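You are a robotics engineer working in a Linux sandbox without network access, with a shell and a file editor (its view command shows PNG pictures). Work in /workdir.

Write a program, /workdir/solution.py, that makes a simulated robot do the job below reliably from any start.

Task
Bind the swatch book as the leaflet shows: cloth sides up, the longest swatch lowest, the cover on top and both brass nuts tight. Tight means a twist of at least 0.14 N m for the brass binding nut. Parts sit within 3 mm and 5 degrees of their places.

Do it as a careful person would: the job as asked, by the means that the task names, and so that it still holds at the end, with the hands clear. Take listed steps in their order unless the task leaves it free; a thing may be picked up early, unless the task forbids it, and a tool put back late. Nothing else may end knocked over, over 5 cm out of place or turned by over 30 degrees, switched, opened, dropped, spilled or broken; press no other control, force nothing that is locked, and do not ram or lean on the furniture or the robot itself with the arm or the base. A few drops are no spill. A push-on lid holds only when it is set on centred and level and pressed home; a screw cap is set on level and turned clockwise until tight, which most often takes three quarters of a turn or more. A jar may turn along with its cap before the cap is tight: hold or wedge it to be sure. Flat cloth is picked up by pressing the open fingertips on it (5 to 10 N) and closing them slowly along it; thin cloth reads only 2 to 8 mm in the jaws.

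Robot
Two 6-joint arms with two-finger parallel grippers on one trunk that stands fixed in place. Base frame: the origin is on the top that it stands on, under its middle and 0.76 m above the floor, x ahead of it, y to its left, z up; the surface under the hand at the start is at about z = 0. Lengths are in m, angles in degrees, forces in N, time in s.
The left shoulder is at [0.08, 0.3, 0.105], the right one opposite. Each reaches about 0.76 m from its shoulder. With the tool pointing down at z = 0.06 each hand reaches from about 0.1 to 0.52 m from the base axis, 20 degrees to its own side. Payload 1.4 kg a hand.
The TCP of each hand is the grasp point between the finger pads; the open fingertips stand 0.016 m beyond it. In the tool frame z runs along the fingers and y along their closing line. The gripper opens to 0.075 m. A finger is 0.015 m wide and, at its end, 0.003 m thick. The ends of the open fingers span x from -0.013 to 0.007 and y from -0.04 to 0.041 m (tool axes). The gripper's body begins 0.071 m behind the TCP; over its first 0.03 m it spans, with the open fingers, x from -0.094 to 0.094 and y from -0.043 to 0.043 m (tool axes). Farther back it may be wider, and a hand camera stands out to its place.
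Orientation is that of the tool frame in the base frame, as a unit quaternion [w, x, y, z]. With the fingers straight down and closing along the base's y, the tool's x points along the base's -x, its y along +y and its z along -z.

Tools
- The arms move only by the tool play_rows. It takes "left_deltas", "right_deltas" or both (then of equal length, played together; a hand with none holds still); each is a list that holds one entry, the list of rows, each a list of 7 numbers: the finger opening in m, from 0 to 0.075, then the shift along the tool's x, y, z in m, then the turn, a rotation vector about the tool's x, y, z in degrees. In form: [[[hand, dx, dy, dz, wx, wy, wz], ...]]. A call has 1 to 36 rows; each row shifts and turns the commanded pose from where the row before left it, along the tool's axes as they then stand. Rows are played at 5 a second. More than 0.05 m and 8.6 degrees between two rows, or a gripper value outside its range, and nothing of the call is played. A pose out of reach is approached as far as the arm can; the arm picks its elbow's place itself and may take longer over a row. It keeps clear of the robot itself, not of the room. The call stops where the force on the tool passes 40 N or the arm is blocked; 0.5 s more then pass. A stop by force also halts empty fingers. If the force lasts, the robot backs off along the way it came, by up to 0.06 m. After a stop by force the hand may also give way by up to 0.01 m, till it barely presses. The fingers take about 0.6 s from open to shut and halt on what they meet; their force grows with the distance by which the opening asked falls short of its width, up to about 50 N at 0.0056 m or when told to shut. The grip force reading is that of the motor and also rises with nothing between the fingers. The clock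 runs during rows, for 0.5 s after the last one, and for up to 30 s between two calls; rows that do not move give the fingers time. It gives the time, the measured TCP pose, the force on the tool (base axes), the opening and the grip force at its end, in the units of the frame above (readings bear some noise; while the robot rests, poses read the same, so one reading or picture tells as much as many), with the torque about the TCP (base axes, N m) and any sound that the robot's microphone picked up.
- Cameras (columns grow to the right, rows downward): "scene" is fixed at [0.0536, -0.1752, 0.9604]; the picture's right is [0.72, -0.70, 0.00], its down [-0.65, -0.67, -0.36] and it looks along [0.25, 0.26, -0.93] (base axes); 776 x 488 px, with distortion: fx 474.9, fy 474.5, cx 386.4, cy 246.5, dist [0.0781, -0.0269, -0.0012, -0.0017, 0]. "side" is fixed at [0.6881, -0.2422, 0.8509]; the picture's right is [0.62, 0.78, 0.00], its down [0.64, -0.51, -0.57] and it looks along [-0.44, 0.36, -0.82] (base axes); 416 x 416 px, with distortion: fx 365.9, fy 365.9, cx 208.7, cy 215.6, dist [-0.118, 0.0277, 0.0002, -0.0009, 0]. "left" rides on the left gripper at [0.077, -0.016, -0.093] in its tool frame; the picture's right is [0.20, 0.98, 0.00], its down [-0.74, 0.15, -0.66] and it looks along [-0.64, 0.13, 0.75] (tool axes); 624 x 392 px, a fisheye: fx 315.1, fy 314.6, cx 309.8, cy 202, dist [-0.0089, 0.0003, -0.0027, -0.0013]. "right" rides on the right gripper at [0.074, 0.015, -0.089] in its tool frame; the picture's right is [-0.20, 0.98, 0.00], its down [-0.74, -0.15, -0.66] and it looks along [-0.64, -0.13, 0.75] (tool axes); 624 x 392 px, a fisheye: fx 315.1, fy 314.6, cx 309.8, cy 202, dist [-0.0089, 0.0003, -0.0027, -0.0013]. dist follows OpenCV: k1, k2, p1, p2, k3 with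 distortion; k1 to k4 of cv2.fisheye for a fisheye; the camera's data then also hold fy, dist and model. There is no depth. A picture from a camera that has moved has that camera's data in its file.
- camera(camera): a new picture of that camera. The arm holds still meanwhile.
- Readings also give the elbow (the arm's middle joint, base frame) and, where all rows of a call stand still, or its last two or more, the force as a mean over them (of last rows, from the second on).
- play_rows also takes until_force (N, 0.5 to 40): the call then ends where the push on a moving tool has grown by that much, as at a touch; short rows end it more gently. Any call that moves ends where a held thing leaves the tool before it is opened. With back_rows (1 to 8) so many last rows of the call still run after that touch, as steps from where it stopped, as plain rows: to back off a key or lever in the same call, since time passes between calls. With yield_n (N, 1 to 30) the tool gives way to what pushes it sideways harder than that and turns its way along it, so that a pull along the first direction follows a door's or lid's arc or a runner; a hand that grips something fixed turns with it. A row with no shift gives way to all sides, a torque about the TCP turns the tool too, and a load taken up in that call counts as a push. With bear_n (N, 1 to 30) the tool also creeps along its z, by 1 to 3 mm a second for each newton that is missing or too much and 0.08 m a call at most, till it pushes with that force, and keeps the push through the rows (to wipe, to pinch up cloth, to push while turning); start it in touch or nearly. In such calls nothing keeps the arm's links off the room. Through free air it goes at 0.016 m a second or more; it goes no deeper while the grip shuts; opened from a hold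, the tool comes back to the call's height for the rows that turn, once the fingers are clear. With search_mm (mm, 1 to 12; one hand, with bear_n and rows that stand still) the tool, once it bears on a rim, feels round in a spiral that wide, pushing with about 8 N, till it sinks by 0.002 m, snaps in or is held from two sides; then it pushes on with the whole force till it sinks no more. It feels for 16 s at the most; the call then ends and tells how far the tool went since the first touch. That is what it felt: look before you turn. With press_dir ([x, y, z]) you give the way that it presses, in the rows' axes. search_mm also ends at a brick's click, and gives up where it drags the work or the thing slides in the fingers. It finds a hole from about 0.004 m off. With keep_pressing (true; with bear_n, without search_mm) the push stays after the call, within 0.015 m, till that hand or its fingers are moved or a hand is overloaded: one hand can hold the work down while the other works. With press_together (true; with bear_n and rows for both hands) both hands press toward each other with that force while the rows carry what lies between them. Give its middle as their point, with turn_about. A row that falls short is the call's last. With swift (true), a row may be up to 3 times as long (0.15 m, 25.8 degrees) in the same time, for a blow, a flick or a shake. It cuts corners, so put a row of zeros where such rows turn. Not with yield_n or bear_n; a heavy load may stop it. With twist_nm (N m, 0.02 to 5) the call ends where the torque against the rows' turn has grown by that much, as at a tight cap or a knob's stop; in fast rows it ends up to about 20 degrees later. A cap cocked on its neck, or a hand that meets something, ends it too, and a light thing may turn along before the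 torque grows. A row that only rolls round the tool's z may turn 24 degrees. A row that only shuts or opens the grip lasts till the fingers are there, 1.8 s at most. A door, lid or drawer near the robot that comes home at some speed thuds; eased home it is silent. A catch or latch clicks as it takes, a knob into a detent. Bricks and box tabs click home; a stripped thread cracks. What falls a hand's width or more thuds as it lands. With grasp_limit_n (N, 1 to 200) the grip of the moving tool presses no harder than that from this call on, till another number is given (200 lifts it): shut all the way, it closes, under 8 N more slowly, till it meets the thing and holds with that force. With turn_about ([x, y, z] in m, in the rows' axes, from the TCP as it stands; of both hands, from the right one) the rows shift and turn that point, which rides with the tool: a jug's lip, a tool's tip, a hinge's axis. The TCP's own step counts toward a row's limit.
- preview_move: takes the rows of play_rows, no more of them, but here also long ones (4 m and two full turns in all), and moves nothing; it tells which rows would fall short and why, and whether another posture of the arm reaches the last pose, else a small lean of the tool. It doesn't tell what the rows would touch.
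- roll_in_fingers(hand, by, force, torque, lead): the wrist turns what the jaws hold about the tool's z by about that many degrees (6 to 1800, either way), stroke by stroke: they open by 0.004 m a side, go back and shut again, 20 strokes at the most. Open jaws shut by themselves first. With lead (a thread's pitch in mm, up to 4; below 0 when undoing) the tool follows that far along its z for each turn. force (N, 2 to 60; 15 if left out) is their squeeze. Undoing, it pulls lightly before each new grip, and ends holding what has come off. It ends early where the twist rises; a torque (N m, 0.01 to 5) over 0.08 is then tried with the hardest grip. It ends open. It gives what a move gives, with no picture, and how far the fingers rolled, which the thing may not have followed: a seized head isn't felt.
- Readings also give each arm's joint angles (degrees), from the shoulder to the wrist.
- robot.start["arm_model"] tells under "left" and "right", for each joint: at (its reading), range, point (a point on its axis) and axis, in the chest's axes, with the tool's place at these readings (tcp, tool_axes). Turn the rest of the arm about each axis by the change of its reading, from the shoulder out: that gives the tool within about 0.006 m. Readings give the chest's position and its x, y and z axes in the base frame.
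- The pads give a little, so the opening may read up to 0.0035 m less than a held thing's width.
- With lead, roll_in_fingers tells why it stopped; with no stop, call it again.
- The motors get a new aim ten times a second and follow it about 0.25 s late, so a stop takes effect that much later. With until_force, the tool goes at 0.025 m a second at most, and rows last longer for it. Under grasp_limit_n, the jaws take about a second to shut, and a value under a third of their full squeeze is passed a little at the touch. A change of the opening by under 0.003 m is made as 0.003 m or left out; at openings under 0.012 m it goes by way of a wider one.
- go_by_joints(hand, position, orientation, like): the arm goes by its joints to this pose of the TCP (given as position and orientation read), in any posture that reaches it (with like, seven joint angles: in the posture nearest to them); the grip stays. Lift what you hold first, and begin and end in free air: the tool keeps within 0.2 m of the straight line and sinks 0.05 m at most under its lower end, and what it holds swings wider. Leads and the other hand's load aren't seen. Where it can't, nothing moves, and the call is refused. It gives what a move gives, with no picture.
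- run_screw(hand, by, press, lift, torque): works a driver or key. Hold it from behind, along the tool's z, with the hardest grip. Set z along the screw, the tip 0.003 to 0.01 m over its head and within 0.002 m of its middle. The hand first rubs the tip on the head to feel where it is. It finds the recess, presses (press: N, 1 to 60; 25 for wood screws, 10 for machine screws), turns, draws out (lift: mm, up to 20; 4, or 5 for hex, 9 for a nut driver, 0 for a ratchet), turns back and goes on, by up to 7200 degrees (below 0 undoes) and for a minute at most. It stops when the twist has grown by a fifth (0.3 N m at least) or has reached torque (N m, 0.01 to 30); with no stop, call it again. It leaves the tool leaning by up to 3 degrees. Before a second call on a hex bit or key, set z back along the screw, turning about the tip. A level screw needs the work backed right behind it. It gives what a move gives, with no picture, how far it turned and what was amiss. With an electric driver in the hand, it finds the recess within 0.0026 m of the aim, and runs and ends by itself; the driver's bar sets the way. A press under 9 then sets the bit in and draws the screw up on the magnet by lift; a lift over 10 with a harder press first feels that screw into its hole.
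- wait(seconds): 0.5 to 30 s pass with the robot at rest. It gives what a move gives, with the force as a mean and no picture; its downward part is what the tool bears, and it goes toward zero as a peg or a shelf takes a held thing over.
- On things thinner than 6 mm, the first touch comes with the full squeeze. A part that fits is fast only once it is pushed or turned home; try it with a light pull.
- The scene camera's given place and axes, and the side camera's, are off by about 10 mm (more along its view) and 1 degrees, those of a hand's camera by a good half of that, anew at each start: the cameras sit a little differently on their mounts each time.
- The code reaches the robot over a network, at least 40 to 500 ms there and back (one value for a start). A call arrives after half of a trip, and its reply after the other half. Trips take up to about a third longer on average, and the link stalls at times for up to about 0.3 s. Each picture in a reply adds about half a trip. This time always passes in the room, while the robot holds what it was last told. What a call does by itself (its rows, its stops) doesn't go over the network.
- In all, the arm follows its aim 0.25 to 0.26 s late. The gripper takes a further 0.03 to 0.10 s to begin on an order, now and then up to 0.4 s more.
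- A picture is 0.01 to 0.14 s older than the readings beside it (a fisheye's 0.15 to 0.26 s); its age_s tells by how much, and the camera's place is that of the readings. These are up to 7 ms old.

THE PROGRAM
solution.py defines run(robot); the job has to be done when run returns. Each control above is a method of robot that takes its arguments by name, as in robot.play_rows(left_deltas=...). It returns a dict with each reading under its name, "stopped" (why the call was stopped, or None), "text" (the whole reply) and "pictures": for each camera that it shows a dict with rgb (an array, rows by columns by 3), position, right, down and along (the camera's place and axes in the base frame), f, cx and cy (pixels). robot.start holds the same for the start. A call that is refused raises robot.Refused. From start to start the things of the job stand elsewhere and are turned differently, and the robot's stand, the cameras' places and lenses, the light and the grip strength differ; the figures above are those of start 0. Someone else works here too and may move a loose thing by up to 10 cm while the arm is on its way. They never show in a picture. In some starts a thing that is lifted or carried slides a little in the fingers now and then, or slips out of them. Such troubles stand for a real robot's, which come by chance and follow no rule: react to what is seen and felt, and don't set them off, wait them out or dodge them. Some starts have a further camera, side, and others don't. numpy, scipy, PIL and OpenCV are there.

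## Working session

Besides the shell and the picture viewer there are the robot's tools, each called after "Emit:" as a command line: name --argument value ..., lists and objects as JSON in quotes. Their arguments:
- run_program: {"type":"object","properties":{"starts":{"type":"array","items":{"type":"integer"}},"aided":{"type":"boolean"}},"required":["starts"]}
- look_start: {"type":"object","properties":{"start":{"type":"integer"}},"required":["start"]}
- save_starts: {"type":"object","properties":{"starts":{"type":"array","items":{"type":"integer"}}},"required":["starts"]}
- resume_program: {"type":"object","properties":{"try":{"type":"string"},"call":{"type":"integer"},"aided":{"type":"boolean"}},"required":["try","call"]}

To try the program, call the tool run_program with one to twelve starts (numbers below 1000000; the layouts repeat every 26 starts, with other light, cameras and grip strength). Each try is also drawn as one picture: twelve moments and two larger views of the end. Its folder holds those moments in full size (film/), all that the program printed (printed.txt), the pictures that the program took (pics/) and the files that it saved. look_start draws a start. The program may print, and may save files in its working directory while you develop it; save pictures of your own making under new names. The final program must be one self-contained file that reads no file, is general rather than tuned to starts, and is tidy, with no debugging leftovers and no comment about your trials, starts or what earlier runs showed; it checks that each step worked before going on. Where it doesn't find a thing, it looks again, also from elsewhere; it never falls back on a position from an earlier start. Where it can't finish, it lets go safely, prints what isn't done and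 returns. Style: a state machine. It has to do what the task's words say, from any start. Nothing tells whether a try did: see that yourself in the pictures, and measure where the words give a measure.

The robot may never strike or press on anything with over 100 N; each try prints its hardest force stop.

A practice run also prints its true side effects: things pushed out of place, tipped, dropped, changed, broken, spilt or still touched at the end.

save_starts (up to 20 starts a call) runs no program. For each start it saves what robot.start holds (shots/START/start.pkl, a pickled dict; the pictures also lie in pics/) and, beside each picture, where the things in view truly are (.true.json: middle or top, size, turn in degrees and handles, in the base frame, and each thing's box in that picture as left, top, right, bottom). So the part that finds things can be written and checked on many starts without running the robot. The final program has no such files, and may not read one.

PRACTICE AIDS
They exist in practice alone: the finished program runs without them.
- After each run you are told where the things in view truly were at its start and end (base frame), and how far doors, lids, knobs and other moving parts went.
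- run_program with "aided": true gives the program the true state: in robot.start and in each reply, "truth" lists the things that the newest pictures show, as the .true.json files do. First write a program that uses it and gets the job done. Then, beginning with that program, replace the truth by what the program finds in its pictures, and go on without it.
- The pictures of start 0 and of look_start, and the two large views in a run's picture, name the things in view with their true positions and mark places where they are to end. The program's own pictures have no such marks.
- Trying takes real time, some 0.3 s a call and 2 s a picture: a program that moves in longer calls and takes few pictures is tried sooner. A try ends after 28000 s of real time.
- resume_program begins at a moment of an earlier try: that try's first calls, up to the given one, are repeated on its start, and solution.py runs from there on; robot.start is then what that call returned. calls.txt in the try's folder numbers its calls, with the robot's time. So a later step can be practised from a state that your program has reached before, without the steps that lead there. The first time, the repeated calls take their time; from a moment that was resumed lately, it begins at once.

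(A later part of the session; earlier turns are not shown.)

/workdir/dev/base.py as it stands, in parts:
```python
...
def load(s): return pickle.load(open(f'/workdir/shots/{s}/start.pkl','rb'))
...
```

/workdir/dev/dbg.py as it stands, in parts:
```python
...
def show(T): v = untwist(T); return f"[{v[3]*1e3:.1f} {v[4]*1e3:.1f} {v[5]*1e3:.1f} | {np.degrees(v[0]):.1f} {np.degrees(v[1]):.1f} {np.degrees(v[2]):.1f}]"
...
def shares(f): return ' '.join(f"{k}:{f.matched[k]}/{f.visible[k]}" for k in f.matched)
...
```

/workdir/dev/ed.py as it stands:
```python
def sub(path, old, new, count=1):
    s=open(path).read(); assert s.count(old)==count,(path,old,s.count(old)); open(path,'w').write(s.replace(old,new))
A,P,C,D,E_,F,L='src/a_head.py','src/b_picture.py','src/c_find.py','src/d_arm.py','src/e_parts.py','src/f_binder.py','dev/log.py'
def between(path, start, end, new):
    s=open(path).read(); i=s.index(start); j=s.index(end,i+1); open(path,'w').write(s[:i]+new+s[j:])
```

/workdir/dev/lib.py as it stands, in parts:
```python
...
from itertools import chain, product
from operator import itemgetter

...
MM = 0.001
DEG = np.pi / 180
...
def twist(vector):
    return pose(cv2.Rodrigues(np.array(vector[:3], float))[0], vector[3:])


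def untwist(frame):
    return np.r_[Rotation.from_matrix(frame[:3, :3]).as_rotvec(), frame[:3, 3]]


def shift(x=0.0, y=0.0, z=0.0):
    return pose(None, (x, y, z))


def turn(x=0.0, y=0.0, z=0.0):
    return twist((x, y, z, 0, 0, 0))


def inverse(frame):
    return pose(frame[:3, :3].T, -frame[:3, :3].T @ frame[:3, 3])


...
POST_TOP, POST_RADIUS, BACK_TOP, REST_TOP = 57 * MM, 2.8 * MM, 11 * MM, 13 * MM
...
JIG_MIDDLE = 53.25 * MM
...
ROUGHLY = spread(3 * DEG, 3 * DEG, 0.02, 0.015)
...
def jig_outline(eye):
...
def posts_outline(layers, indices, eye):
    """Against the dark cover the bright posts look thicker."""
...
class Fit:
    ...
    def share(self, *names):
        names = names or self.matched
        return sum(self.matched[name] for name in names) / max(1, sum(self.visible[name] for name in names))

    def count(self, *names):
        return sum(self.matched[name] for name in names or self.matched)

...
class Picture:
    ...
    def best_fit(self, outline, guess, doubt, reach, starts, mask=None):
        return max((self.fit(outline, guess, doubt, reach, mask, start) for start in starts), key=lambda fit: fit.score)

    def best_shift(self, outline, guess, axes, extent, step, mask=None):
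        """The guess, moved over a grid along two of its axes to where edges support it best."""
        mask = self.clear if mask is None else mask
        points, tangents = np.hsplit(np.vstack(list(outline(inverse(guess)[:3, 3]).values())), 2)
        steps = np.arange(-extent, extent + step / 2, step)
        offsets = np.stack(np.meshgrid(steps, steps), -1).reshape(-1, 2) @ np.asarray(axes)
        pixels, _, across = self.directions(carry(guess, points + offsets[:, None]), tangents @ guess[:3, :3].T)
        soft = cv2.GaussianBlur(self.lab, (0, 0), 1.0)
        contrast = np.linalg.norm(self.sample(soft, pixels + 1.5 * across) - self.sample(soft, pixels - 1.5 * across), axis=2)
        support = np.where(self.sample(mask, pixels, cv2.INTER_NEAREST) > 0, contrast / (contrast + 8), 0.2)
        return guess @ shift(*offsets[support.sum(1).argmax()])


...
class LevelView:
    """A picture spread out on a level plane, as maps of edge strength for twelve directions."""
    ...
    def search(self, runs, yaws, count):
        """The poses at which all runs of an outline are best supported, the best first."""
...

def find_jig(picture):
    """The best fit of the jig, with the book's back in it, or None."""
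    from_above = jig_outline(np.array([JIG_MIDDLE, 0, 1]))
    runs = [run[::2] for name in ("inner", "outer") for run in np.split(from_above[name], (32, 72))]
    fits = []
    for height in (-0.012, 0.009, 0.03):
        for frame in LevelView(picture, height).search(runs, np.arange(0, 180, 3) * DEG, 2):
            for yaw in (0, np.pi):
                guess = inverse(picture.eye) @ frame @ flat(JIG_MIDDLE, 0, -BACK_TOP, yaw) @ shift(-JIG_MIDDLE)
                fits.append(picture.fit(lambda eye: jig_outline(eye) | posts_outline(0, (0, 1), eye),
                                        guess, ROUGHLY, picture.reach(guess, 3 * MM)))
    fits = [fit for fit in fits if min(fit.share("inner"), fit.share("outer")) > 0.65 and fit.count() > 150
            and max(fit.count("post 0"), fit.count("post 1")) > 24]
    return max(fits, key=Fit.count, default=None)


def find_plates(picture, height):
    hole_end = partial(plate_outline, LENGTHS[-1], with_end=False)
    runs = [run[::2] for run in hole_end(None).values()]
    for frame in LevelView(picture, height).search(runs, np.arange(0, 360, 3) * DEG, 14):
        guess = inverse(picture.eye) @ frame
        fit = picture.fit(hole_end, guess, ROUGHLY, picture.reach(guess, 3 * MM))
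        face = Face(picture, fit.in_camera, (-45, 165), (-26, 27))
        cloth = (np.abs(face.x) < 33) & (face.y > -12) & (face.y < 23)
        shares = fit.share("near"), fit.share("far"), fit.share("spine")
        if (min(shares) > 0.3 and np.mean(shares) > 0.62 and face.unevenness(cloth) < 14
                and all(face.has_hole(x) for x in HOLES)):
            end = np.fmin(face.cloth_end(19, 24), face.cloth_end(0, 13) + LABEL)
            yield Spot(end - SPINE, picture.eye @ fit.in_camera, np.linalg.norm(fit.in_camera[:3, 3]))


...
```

View /workdir/v/a.png

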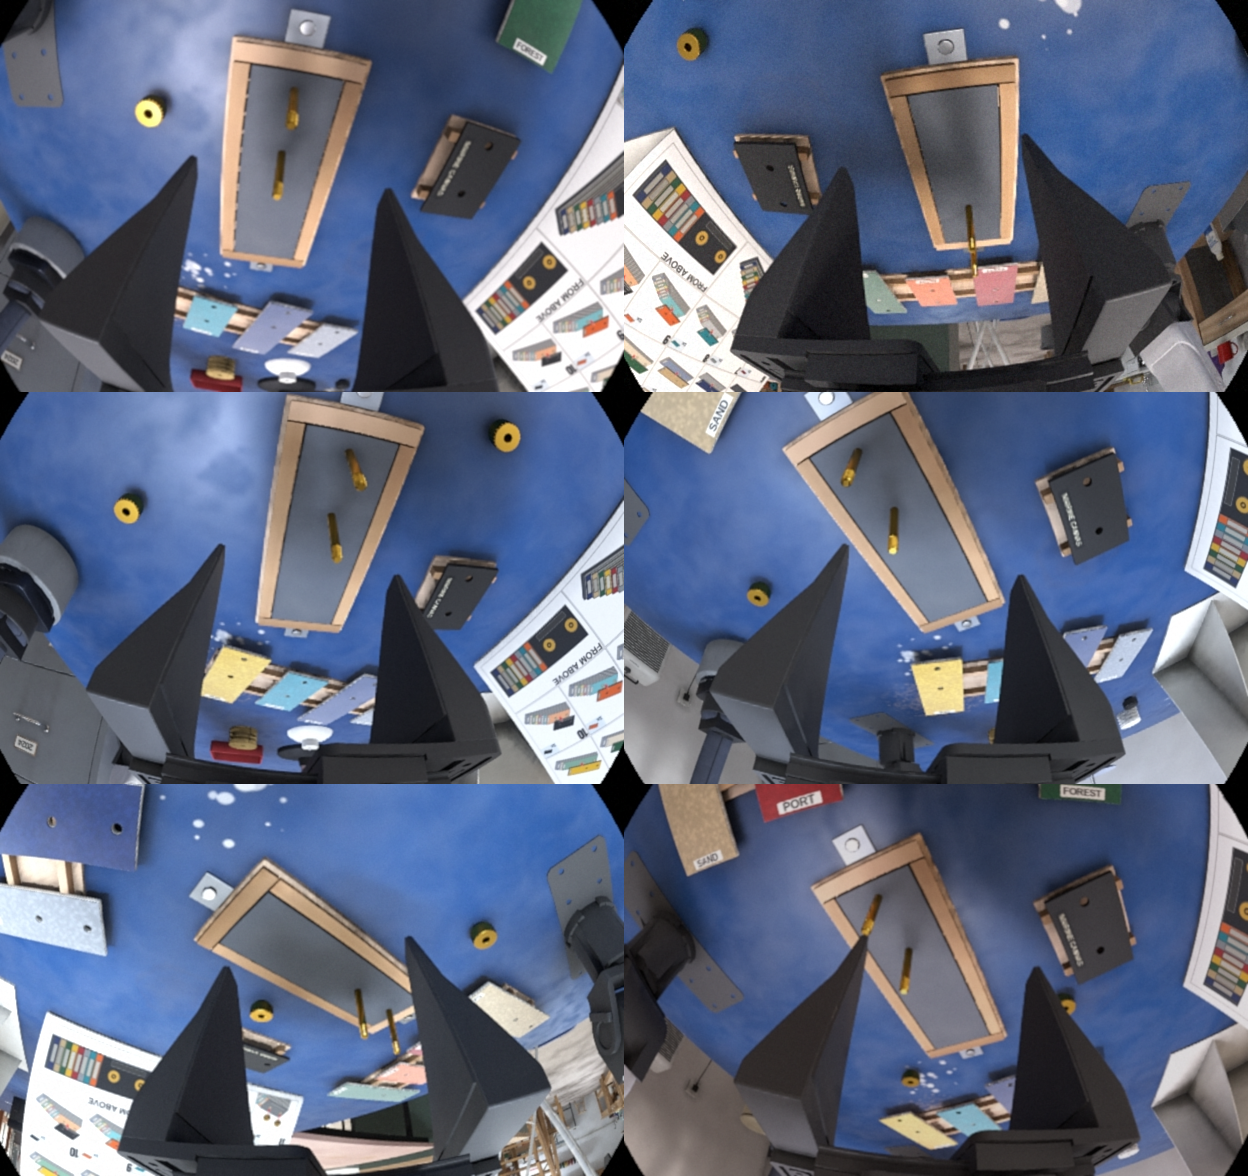

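```bash
cd /workdir && python3 - <<'E'
exec(open('/workdir/dev/ed.py').read())
sub(P,'''    def best_shift(self''','''    def polished(self, fit, outline, jolts):
        """The fit, jolted out of each lock on neighbouring edges for as long as that improves it."""
        while True:
            reach = self.reach(fit.in_camera, 3 * MM)
            better = self.best_fit(outline, fit.in_camera, ROUGHLY, reach, [fit.in_camera @ jolt for jolt in jolts])
            if better.score < fit.score + 1:
                return fit
            fit = better

    def best_shift(self''')
between(C,'def find_jig(picture):','def find_plates','''def find_jig(picture):
    """The best fit of the jig, with the book's back in it, or None."""
    def outline(eye):
        return jig_outline(eye) | posts_outline(0, (0, 1), eye)

    from_above = jig_outline(np.array([JIG_MIDDLE, 0, 1]))
    runs = [run[::2] for name in ("inner", "outer") for run in np.split(from_above[name], (32, 72))]
    middle, fits = shift(JIG_MIDDLE, 0, BACK_TOP), []
    for height in (-0.012, 0.009, 0.03):
        for frame, yaw in product(LevelView(picture, height).search(runs, np.arange(0, 180, 3) * DEG, 2), (0, np.pi)):
            guess = inverse(picture.eye) @ frame @ turn(z=yaw) @ inverse(middle)
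            fits.append(picture.fit(outline, guess, ROUGHLY, picture.reach(guess, 3 * MM)))
    steps = np.diag([4 * DEG, 3 * DEG, 2 * DEG, 6 * MM, 3 * MM, 6 * MM])
    jolts = [middle @ twist(step) @ inverse(middle) for step in (*steps, *-steps)]
    fits = [picture.polished(fit, outline, jolts) for fit in sorted(fits, key=attrgetter("score"))[-3:]]
    fits = [fit for fit in fits if min(fit.share("inner"), fit.share("outer")) > 0.65 and fit.count() > 150
            and max(fit.count("post 0"), fit.count("post 1")) > 24]
    return max(fits, key=attrgetter("score"), default=None)


''')
sub(A,'from operator import itemgetter','from operator import attrgetter, itemgetter')
E
cat > dev/t41.py <<'E'
exec(open('/workdir/dev/off.py').read())
from multiprocessing import Pool
cv2.setNumThreads(1)
bank=pickle.load(open('/tmp/jigbank.pkl','rb'))
if len(sys.argv)>1: bank=[e for e in bank if (e['run'],e['n']) in pickle.load(open('/tmp/hard.pkl','rb'))]
def one(e):
    p=Picture(e['data'],e['eye']); p.clear=e['clear']; f=find_jig(p)
    ref=p.fit(lambda eye: jig_outline(eye)|posts_outline(0,(0,1),eye),e['true'],ROUGHLY,4)
    return e['run'],e['n'],e['side'],e['sights'],f,ref,e['true']
with Pool(2) as P: res=P.map(one,bank,1)
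hard=[]
for run,n,side,k,f,ref,true in res:
    if f is None:
        if ref.count()>150 or ref.share()<.5 and sum(ref.visible.values())>150: print(run,n,side,'NONE ref',shares(ref)); hard.append((run,n))
        continue
    v=untwist(inverse(ref.in_camera)@f.in_camera)
    if np.linalg.norm(v[3:])>2.5*MM or np.linalg.norm(v[:3])>1*DEG: print(run,n,side,k,show(inverse(ref.in_camera)@f.in_camera),f.count(),ref.count(),round(f.score),round(ref.score),shares(f)); hard.append((run,n))
if len(sys.argv)==1: pickle.dump(hard,open('/tmp/hard.pkl','wb'))
print(len(res),len(hard))
E
time timeout 570 python3 dev/t41.py | cut -c1-220
```

```text
016_start27 3 left NONE ref inner:112/112 outer:85/89 post 0:22/32 post 1:32/32
016_start27 5 left NONE ref inner:89/89 outer:80/82 post 0:29/32 post 1:31/32
016_start27 7 left NONE ref inner:94/94 outer:85/86 post 0:22/32 post 1:26/32
016_start30 3 left NONE ref inner:112/112 outer:101/102 post 0:22/32 post 1:29/32
016_start30 5 left NONE ref inner:82/82 outer:79/79 post 0:32/32 post 1:31/32
016_start31 3 left NONE ref inner:112/112 outer:103/112 post 0:28/32 post 1:29/32
016_start31 5 left NONE ref inner:92/92 outer:83/85 post 0:32/32 post 1:32/32
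016_start31 7 left NONE ref inner:96/96 outer:89/91 post 0:23/32 post 1:29/32
016_start32 3 left NONE ref inner:101/105 outer:80/80 post 0:27/32 post 1:26/32
016_start32 5 left NONE ref inner:79/79 outer:73/74 post 0:10/13 post 1:32/32
016_start32 7 left NONE ref inner:86/86 outer:82/82 post 0:21/32 post 1:28/32
016_start32 9 left NONE ref inner:104/105 outer:89/93 post 0:30/32 post 1:32/32
016_start34 3 left NONE ref inner:112/112 outer:108/112 post 0:26/32 post 1:32/32
016_start34 5 left NONE ref inner:96/96 outer:86/87 post 0:25/32 post 1:29/32
016_start34 7 left 23 [48.3 0.0 0.1 | 0.0 -0.5 -0.0] 154 242 100 155 inner:59/86 outer:65/94 post 0:29/32 post 1:1/23
016_start35 3 left NONE ref inner:112/112 outer:88/96 post 0:26/32 post 1:32/32
016_start35 5 left NONE ref inner:82/82 outer:78/78 post 0:30/32 post 1:31/32
016_start38 3 left NONE ref inner:112/112 outer:106/112 post 0:27/32 post 1:31/32
016_start38 5 left NONE ref inner:90/90 outer:83/84 post 0:32/32 post 1:31/32
016_start38 7 left 13 [48.2 0.0 0.1 | 0.2 -0.3 -0.0] 151 236 98 151 inner:60/87 outer:62/94 post 0:29/32 post 1:0/17
016_start39 3 left NONE ref inner:112/112 outer:107/112 post 0:28/32 post 1:31/32
016_start39 5 left NONE ref inner:88/88 outer:83/84 post 0:28/32 post 1:32/32
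016_start39 7 left NONE ref inner:98/98 outer:87/87 post 0:21/32 post 1:28/32
016_start41 3 left NONE ref inner:111/112 outer:82/91 post 0:31/32 post 1:32/32
016_start41 5 left NONE ref inner:88/88 outer:83/84 post 0:22/32 post 1:29/32
016_start41 7 left 20 [48.0 0.0 0.1 | 0.1 -0.1 -0.0] 154 229 101 150 inner:60/85 outer:64/93 post 0:30/32 post 1:0/19
016_start42 3 left NONE ref inner:112/112 outer:94/95 post 0:22/32 post 1:32/32
016_start42 5 left NONE ref inner:89/89 outer:82/83 post 0:29/32 post 1:32/32
016_start42 7 left NONE ref inner:94/94 outer:83/83 post 0:24/32 post 1:26/32
016_start44 3 left NONE ref inner:111/112 outer:90/98 post 0:21/32 post 1:28/32
016_start44 5 left NONE ref inner:93/93 outer:82/86 post 0:31/32 post 1:32/32
016_start44 7 left NONE ref inner:99/99 outer:90/90 post 0:22/32 post 1:30/32
016_start50 3 left NONE ref inner:112/112 outer:107/112 post 0:26/32 post 1:29/32
016_start50 5 left NONE ref inner:101/101 outer:88/92 post 0:32/32 post 1:30/32
016_start50 7 left 5 [48.5 0.0 0.0 | 0.0 -0.5 -0.0] 156 261 102 169 inner:61/88 outer:63/96 post 0:32/32 post 1:0/22
019_start56 5 left NONE ref inner:96/97 outer:74/89 post 0:31/32 post 1:28/32
019_start56 7 left NONE ref inner:108/108 outer:100/106 post 0:22/24 post 1:32/32
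019_start56 10 right NONE ref inner:112/112 outer:107/109 post 0:28/32 post 1:23/32
019_start56 12 right NONE ref inner:111/112 outer:102/112 post 0:28/32 post 1:29/32
019_start56 14 right NONE ref inner:98/99 outer:78/91 post 0:30/32 post 1:30/32
019_start57 3 left 20 [46.8 -0.2 0.9 | -0.0 0.1 -0.0] 161 283 103 178 inner:64/96 outer:69/95 post 0:28/32 post 1:0/32
019_start57 5 left NONE ref inner:94/97 outer:66/89 post 0:26/32 post 1:32/32
019_start57 7 left NONE ref inner:109/109 outer:102/107 post 0:32/32 post 1:31/32
019_start57 10 right NONE ref inner:107/107 outer:105/106 post 0:32/32 post 1:30/32
019_start57 14 right NONE ref inner:93/97 outer:70/89 post 0:32/32 post 1:29/32
019_start58 3 left NONE ref inner:112/112 outer:106/108 post 0:21/32 post 1:32/32
019_start58 5 left NONE ref inner:109/112 outer:73/108 post 0:31/32 post 1:30/32
019_start58 7 left NONE ref inner:112/112 outer:102/106 post 0:32/32 post 1:32/32
019_start58 9 left NONE ref inner:105/107 outer:100/105 post 0:22/22 post 1:28/32
019_start58 15 left NONE ref inner:92/94 outer:91/99 post 0:32/32 post 1:22/22
019_start58 17 left NONE ref inner:110/112 outer:110/112 post 0:30/32 post 1:32/32
019_start58 19 left NONE ref inner:108/109 outer:70/97 post 0:20/20 post 1:29/32
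019_start58 21 left NONE ref inner:112/112 outer:103/106 post 0:32/32 post 1:32/32
019_start58 23 left NONE ref inner:101/104 outer:66/104 post 0:31/32 post 1:32/32
019_start58 42 left NONE ref inner:112/112 outer:105/106 post 0:26/32 post 1:28/32
019_start58 44 left NONE ref inner:108/112 outer:69/108 post 0:31/32 post 1:32/32
019_start58 46 left NONE ref inner:112/112 outer:100/105 post 0:31/32 post 1:32/32
019_start58 48 left NONE ref inner:104/107 outer:101/105 post 0:21/22 post 1:24/32
019_start58 51 left NONE ref inner:111/112 outer:105/112 post 0:27/32 post 1:32/32
019_start58 53 left NONE ref inner:91/95 outer:62/88 post 0:30/32 post 1:28/32
019_start58 55 left NONE ref inner:108/108 outer:101/107 post 0:26/26 post 1:32/32
019_start58 58 right NONE ref inner:112/112 outer:101/103 post 0:30/32 post 1:29/32
019_start58 60 right NONE ref inner:111/112 outer:99/112 post 0:27/32 post 1:29/32
019_start58 62 right NONE ref inner:88/91 outer:61/85 post 0:28/29 post 1:30/32
019_start58 64 right NONE ref inner:107/108 outer:97/107 post 0:32/32 post 1:31/32
019_start61 3 left NONE ref inner:108/112 outer:97/100 post 0:32/32 post 1:32/32
019_start61 5 left NONE ref inner:89/93 outer:63/87 post 0:27/32 post 1:32/32
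019_start61 7 left NONE ref inner:109/109 outer:97/107 post 0:30/32 post 1:32/32
019_start61 10 right NONE ref inner:112/112 outer:106/108 post 0:29/32 post 1:28/32
019_start61 12 right NONE ref inner:111/112 outer:100/112 post 0:28/32 post 1:24/32
019_start61 14 right NONE ref inner:94/97 outer:64/90 post 0:29/32 post 1:28/32
019_start62 11 left NONE ref inner:99/99 outer:64/91 post 0:24/32 post 1:31/32
019_start62 13 left NONE ref inner:108/108 outer:98/107 post 0:25/25 post 1:31/32
019_start62 18 right NONE ref inner:98/100 outer:82/92 post 0:30/32 post 1:31/32
019_start64 3 left NONE ref inner:112/112 outer:106/112 post 0:26/32 post 1:32/32
019_start64 5 left NONE ref inner:76/79 outer:59/77 post 0:29/32 post 1:29/32
019_start64 7 left NONE ref inner:108/108 outer:101/107 post 0:32/32 post 1:32/32
019_start64 12 right NONE ref inner:105/108 outer:103/105 post 0:29/32 post 1:21/32
019_start64 16 right NONE ref inner:101/102 outer:82/93 post 0:29/32 post 1:29/32
019_start67 3 left NONE ref inner:111/112 outer:86/91 post 0:32/32 post 1:32/32
019_start67 5 left NONE ref inner:100/101 outer:64/92 post 0:31/32 post 1:31/32
019_start67 7 left NONE ref inner:110/111 outer:89/103 post 0:30/30 post 1:32/32
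019_start67 13 right NONE ref inner:95/98 outer:65/90 post 0:31/32 post 1:27/32
019_start67 15 right NONE ref inner:109/109 outer:101/107 post 0:32/32 post 1:31/32
019_start68 3 left NONE ref inner:107/112 outer:108/112 post 0:32/32 post 1:32/32
019_start68 5 left NONE ref inner:98/99 outer:66/91 post 0:31/32 post 1:32/32
019_start68 7 left NONE ref inner:110/110 outer:92/105 post 0:27/30 post 1:32/32
019_start68 10 right NONE ref inner:107/112 outer:105/112 post 0:30/32 post 1:27/32
019_start68 12 right NONE ref inner:108/109 outer:80/99 post 0:27/32 post 1:32/32
019_start68 14 right NONE ref inner:93/112 outer:86/112 post 0:23/32 post 1:25/32
019_start70 5 left NONE ref inner:107/108 outer:66/98 post 0:29/32 post 1:26/32
019_start70 7 left NONE ref inner:110/112 outer:94/108 post 0:32/32 post 1:30/32
019_start70 13 right NONE ref inner:104/106 outer:70/96 post 0:28/32 post 1:29/32
019_start70 15 right NONE ref inner:105/108 outer:74/107 post 0:32/32 post 1:31/32
019_start72 3 left NONE ref inner:111/112 outer:110/112 post 0:23/32 post 1:29/32
019_start72 5 left NONE ref inner:95/97 outer:64/90 post 0:29/32 post 1:25/32
019_start72 7 left NONE ref inner:108/108 outer:100/106 post 0:23/24 post 1:32/32
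019_start72 10 right NONE ref inner:106/106 outer:89/90 post 0:28/32 post 1:31/32
019_start72 12 right NONE ref inner:111/112 outer:100/112 post 0:30/32 post 1:27/32
019_start72 14 right NONE ref inner:100/101 outer:69/92 post 0:31/32 post 1:31/32
019_start73 3 left NONE ref inner:112/112 outer:108/112 post 0:25/32 post 1:31/32
019_start73 5 left NONE ref inner:97/100 outer:66/92 post 0:30/32 post 1:31/32
019_start73 7 left NONE ref inner:108/108 outer:101/106 post 0:26/26 post 1:32/32
019_start73 10 right NONE ref inner:112/112 outer:102/103 post 0:29/32 post 1:27/32
019_start73 14 right NONE ref inner:92/97 outer:68/90 post 0:31/32 post 1:24/32
019_start76 3 left NONE ref inner:112/112 outer:107/112 post 0:24/32 post 1:32/32
019_start76 5 left NONE ref inner:93/97 outer:67/89 post 0:28/32 post 1:30/32
019_start76 7 left NONE ref inner:108/108 outer:98/107 post 0:26/27 post 1:31/32
019_start76 12 right NONE ref inner:21/102 outer:63/94 post 0:21/32 post 1:14/32
019_start76 14 right NONE ref inner:111/112 outer:95/108 post 0:31/32 post 1:27/32
020_start100 3 left NONE ref inner:111/112 outer:105/112 post 0:30/32 post 1:32/32
020_start100 5 left NONE ref inner:99/101 outer:64/93 post 0:32/32 post 1:32/32
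020_start100 7 left NONE ref inner:109/109 outer:87/107 post 0:25/25 post 1:32/32
020_start100 10 right NONE ref inner:106/106 outer:91/95 post 0:32/32 post 1:29/32
020_start100 12 right NONE ref inner:111/112 outer:99/112 post 0:28/32 post 1:30/32
020_start100 14 right NONE ref inner:96/99 outer:64/91 post 0:27/32 post 1:31/32
020_start101 3 left 27 [46.7 -0.1 0.2 | 0.2 0.8 0.2] 181 283 116 185 inner:73/112 outer:77/111 post 0:31/32 post 1:0/32
020_start101 5 left NONE ref inner:93/95 outer:64/88 post 0:28/32 post 1:24/32
020_start101 7 left NONE ref inner:108/108 outer:101/106 post 0:31/32 post 1:29/32
020_start101 13 right NONE ref inner:99/101 outer:80/92 post 0:31/32 post 1:32/32
020_start101 15 right NONE ref inner:109/112 outer:99/112 post 0:32/32 post 1:30/32
020_start80 7 left NONE ref inner:110/110 outer:75/107 post 0:29/29 post 1:32/32
020_start80 10 right NONE ref inner:30/112 outer:37/112 post 0:10/32 post 1:12/32
020_start80 12 right NONE ref inner:32/101 outer:27/92 post 0:12/32 post 1:0/32
020_start80 14 right NONE ref inner:20/112 outer:47/110 post 0:19/32 post 1:7/32
020_start81 3 left NONE ref inner:112/112 outer:107/112 post 0:29/32 post 1:32/32
020_start81 5 left NONE ref inner:98/100 outer:66/91 post 0:30/32 post 1:32/32
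020_start81 7 left NONE ref inner:108/108 outer:99/107 post 0:25/25 post 1:32/32
020_start81 10 right 0 [23.8 4.5 -12.0 | -0.8 -6.5 -2.5] 273 94 190 60 inner:109/112 outer:106/112 post 0:30/32 post 1:28/32
020_start81 12 right NONE ref inner:35/106 outer:35/96 post 0:6/32 post 1:18/32
020_start81 14 right NONE ref inner:23/112 outer:31/112 post 0:25/32 post 1:2/32
020_start82 3 left NONE ref inner:112/112 outer:105/112 post 0:28/32 post 1:32/32
020_start82 5 left NONE ref inner:100/103 outer:68/94 post 0:29/32 post 1:32/32
020_start82 7 left NONE ref inner:111/111 outer:86/108 post 0:32/32 post 1:30/32
020_start82 10 right NONE ref inner:110/111 outer:100/104 post 0:32/32 post 1:29/32
020_start82 12 right NONE ref inner:111/112 outer:99/112 post 0:25/32 post 1:28/32
020_start82 14 right NONE ref inner:94/97 outer:64/90 post 0:30/32 post 1:31/32
020_start84 3 left NONE ref inner:112/112 outer:109/112 post 0:24/32 post 1:28/32
020_start84 5 left NONE ref inner:108/110 outer:88/108 post 0:31/32 post 1:22/25
020_start84 7 left NONE ref inner:112/112 outer:103/106 post 0:31/32 post 1:32/32
020_start84 9 left 20 [-2.2 1.8 -2.9 | 1.8 1.2 0.5] 231 209 138 126 inner:96/99 outer:89/104 post 0:19/21 post 1:27/32
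020_start84 15 left NONE ref inner:89/90 outer:94/97 post 0:32/32 post 1:21/21
020_start84 17 left NONE ref inner:112/112 outer:112/112 post 0:24/32 post 1:32/32
020_start84 19 left NONE ref inner:109/110 outer:84/98 post 0:16/18 post 1:30/32
020_start84 21 left NONE ref inner:112/112 outer:101/106 post 0:30/32 post 1:30/32
020_start84 23 left NONE ref inner:109/110 outer:106/108 post 0:28/32 post 1:31/32
020_start84 26 right NONE ref inner:112/112 outer:102/104 post 0:28/32 post 1:29/32
020_start84 28 right NONE ref inner:110/112 outer:100/112 post 0:30/32 post 1:31/32
020_start84 30 right NONE ref inner:97/99 outer:65/91 post 0:32/32 post 1:25/32
020_start85 3 left NONE ref inner:110/112 outer:111/112 post 0:31/32 post 1:32/32
020_start85 5 left NONE ref inner:88/91 outer:65/85 post 0:27/32 post 1:31/32
020_start85 7 left NONE ref inner:107/107 outer:103/106 post 0:25/26 post 1:32/32
020_start85 10 right NONE ref inner:106/112 outer:105/112 post 0:26/32 post 1:28/32
020_start85 12 right NONE ref inner:93/95 outer:79/88 post 0:30/32 post 1:25/32
020_start85 14 right NONE ref inner:100/112 outer:89/112 post 0:32/32 post 1:32/32
020_start89 3 left NONE ref inner:108/112 outer:110/112 post 0:26/32 post 1:32/32
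020_start89 7 left NONE ref inner:112/112 outer:97/106 post 0:25/32 post 1:29/32
020_start89 10 right NONE ref inner:112/112 outer:102/106 post 0:32/32 post 1:27/32
020_start89 12 right NONE ref inner:110/112 outer:99/112 post 0:30/32 post 1:30/32
020_start89 14 right NONE ref inner:94/96 outer:60/89 post 0:31/32 post 1:30/32
020_start92 3 left NONE ref inner:112/112 outer:107/112 post 0:27/32 post 1:29/32
020_start92 5 left NONE ref inner:102/104 outer:61/93 post 0:31/32 post 1:31/32
020_start92 7 left NONE ref inner:109/109 outer:95/105 post 0:26/27 post 1:32/32
020_start92 10 right NONE ref inner:111/112 outer:106/112 post 0:29/32 post 1:28/32
020_start92 12 right NONE ref inner:100/103 outer:74/94 post 0:30/32 post 1:31/32
020_start92 14 right NONE ref inner:111/112 outer:86/108 post 0:24/32 post 1:31/32
020_start95 3 left NONE ref inner:111/112 outer:109/112 post 0:23/32 post 1:30/32
020_start95 5 left NONE ref inner:90/93 outer:63/86 post 0:25/32 post 1:28/32
020_start95 7 left NONE ref inner:107/107 outer:100/107 post 0:24/24 post 1:32/32
020_start95 12 right NONE ref inner:94/95 outer:79/88 post 0:29/32 post 1:29/32
020_start96 5 left NONE ref inner:98/99 outer:63/91 post 0:30/32 post 1:27/32
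020_start96 7 left NONE ref inner:109/109 outer:99/107 post 0:24/25 post 1:32/32
020_start96 10 right 1 [7.0 -0.2 2.2 | -0.1 1.5 0.1] 273 233 182 154 inner:106/112 outer:107/112 post 0:29/32 post 1:31/32
020_start96 12 right NONE ref inner:72/100 outer:87/92 post 0:28/32 post 1:31/32
020_start97 3 left NONE ref inner:112/112 outer:111/112 post 0:27/32 post 1:32/32
020_start97 5 left NONE ref inner:94/95 outer:66/88 post 0:31/32 post 1:28/32
020_start97 7 left NONE ref inner:108/108 outer:100/106 post 0:30/31 post 1:32/32
020_start97 11 right NONE ref inner:109/112 outer:105/112 post 0:26/32 post 1:28/32
020_start97 13 right NONE ref inner:101/106 outer:85/96 post 0:30/32 post 1:31/32
212 179
real	3m45.588s
user	7m16.906s
sys	0m7.796s
```

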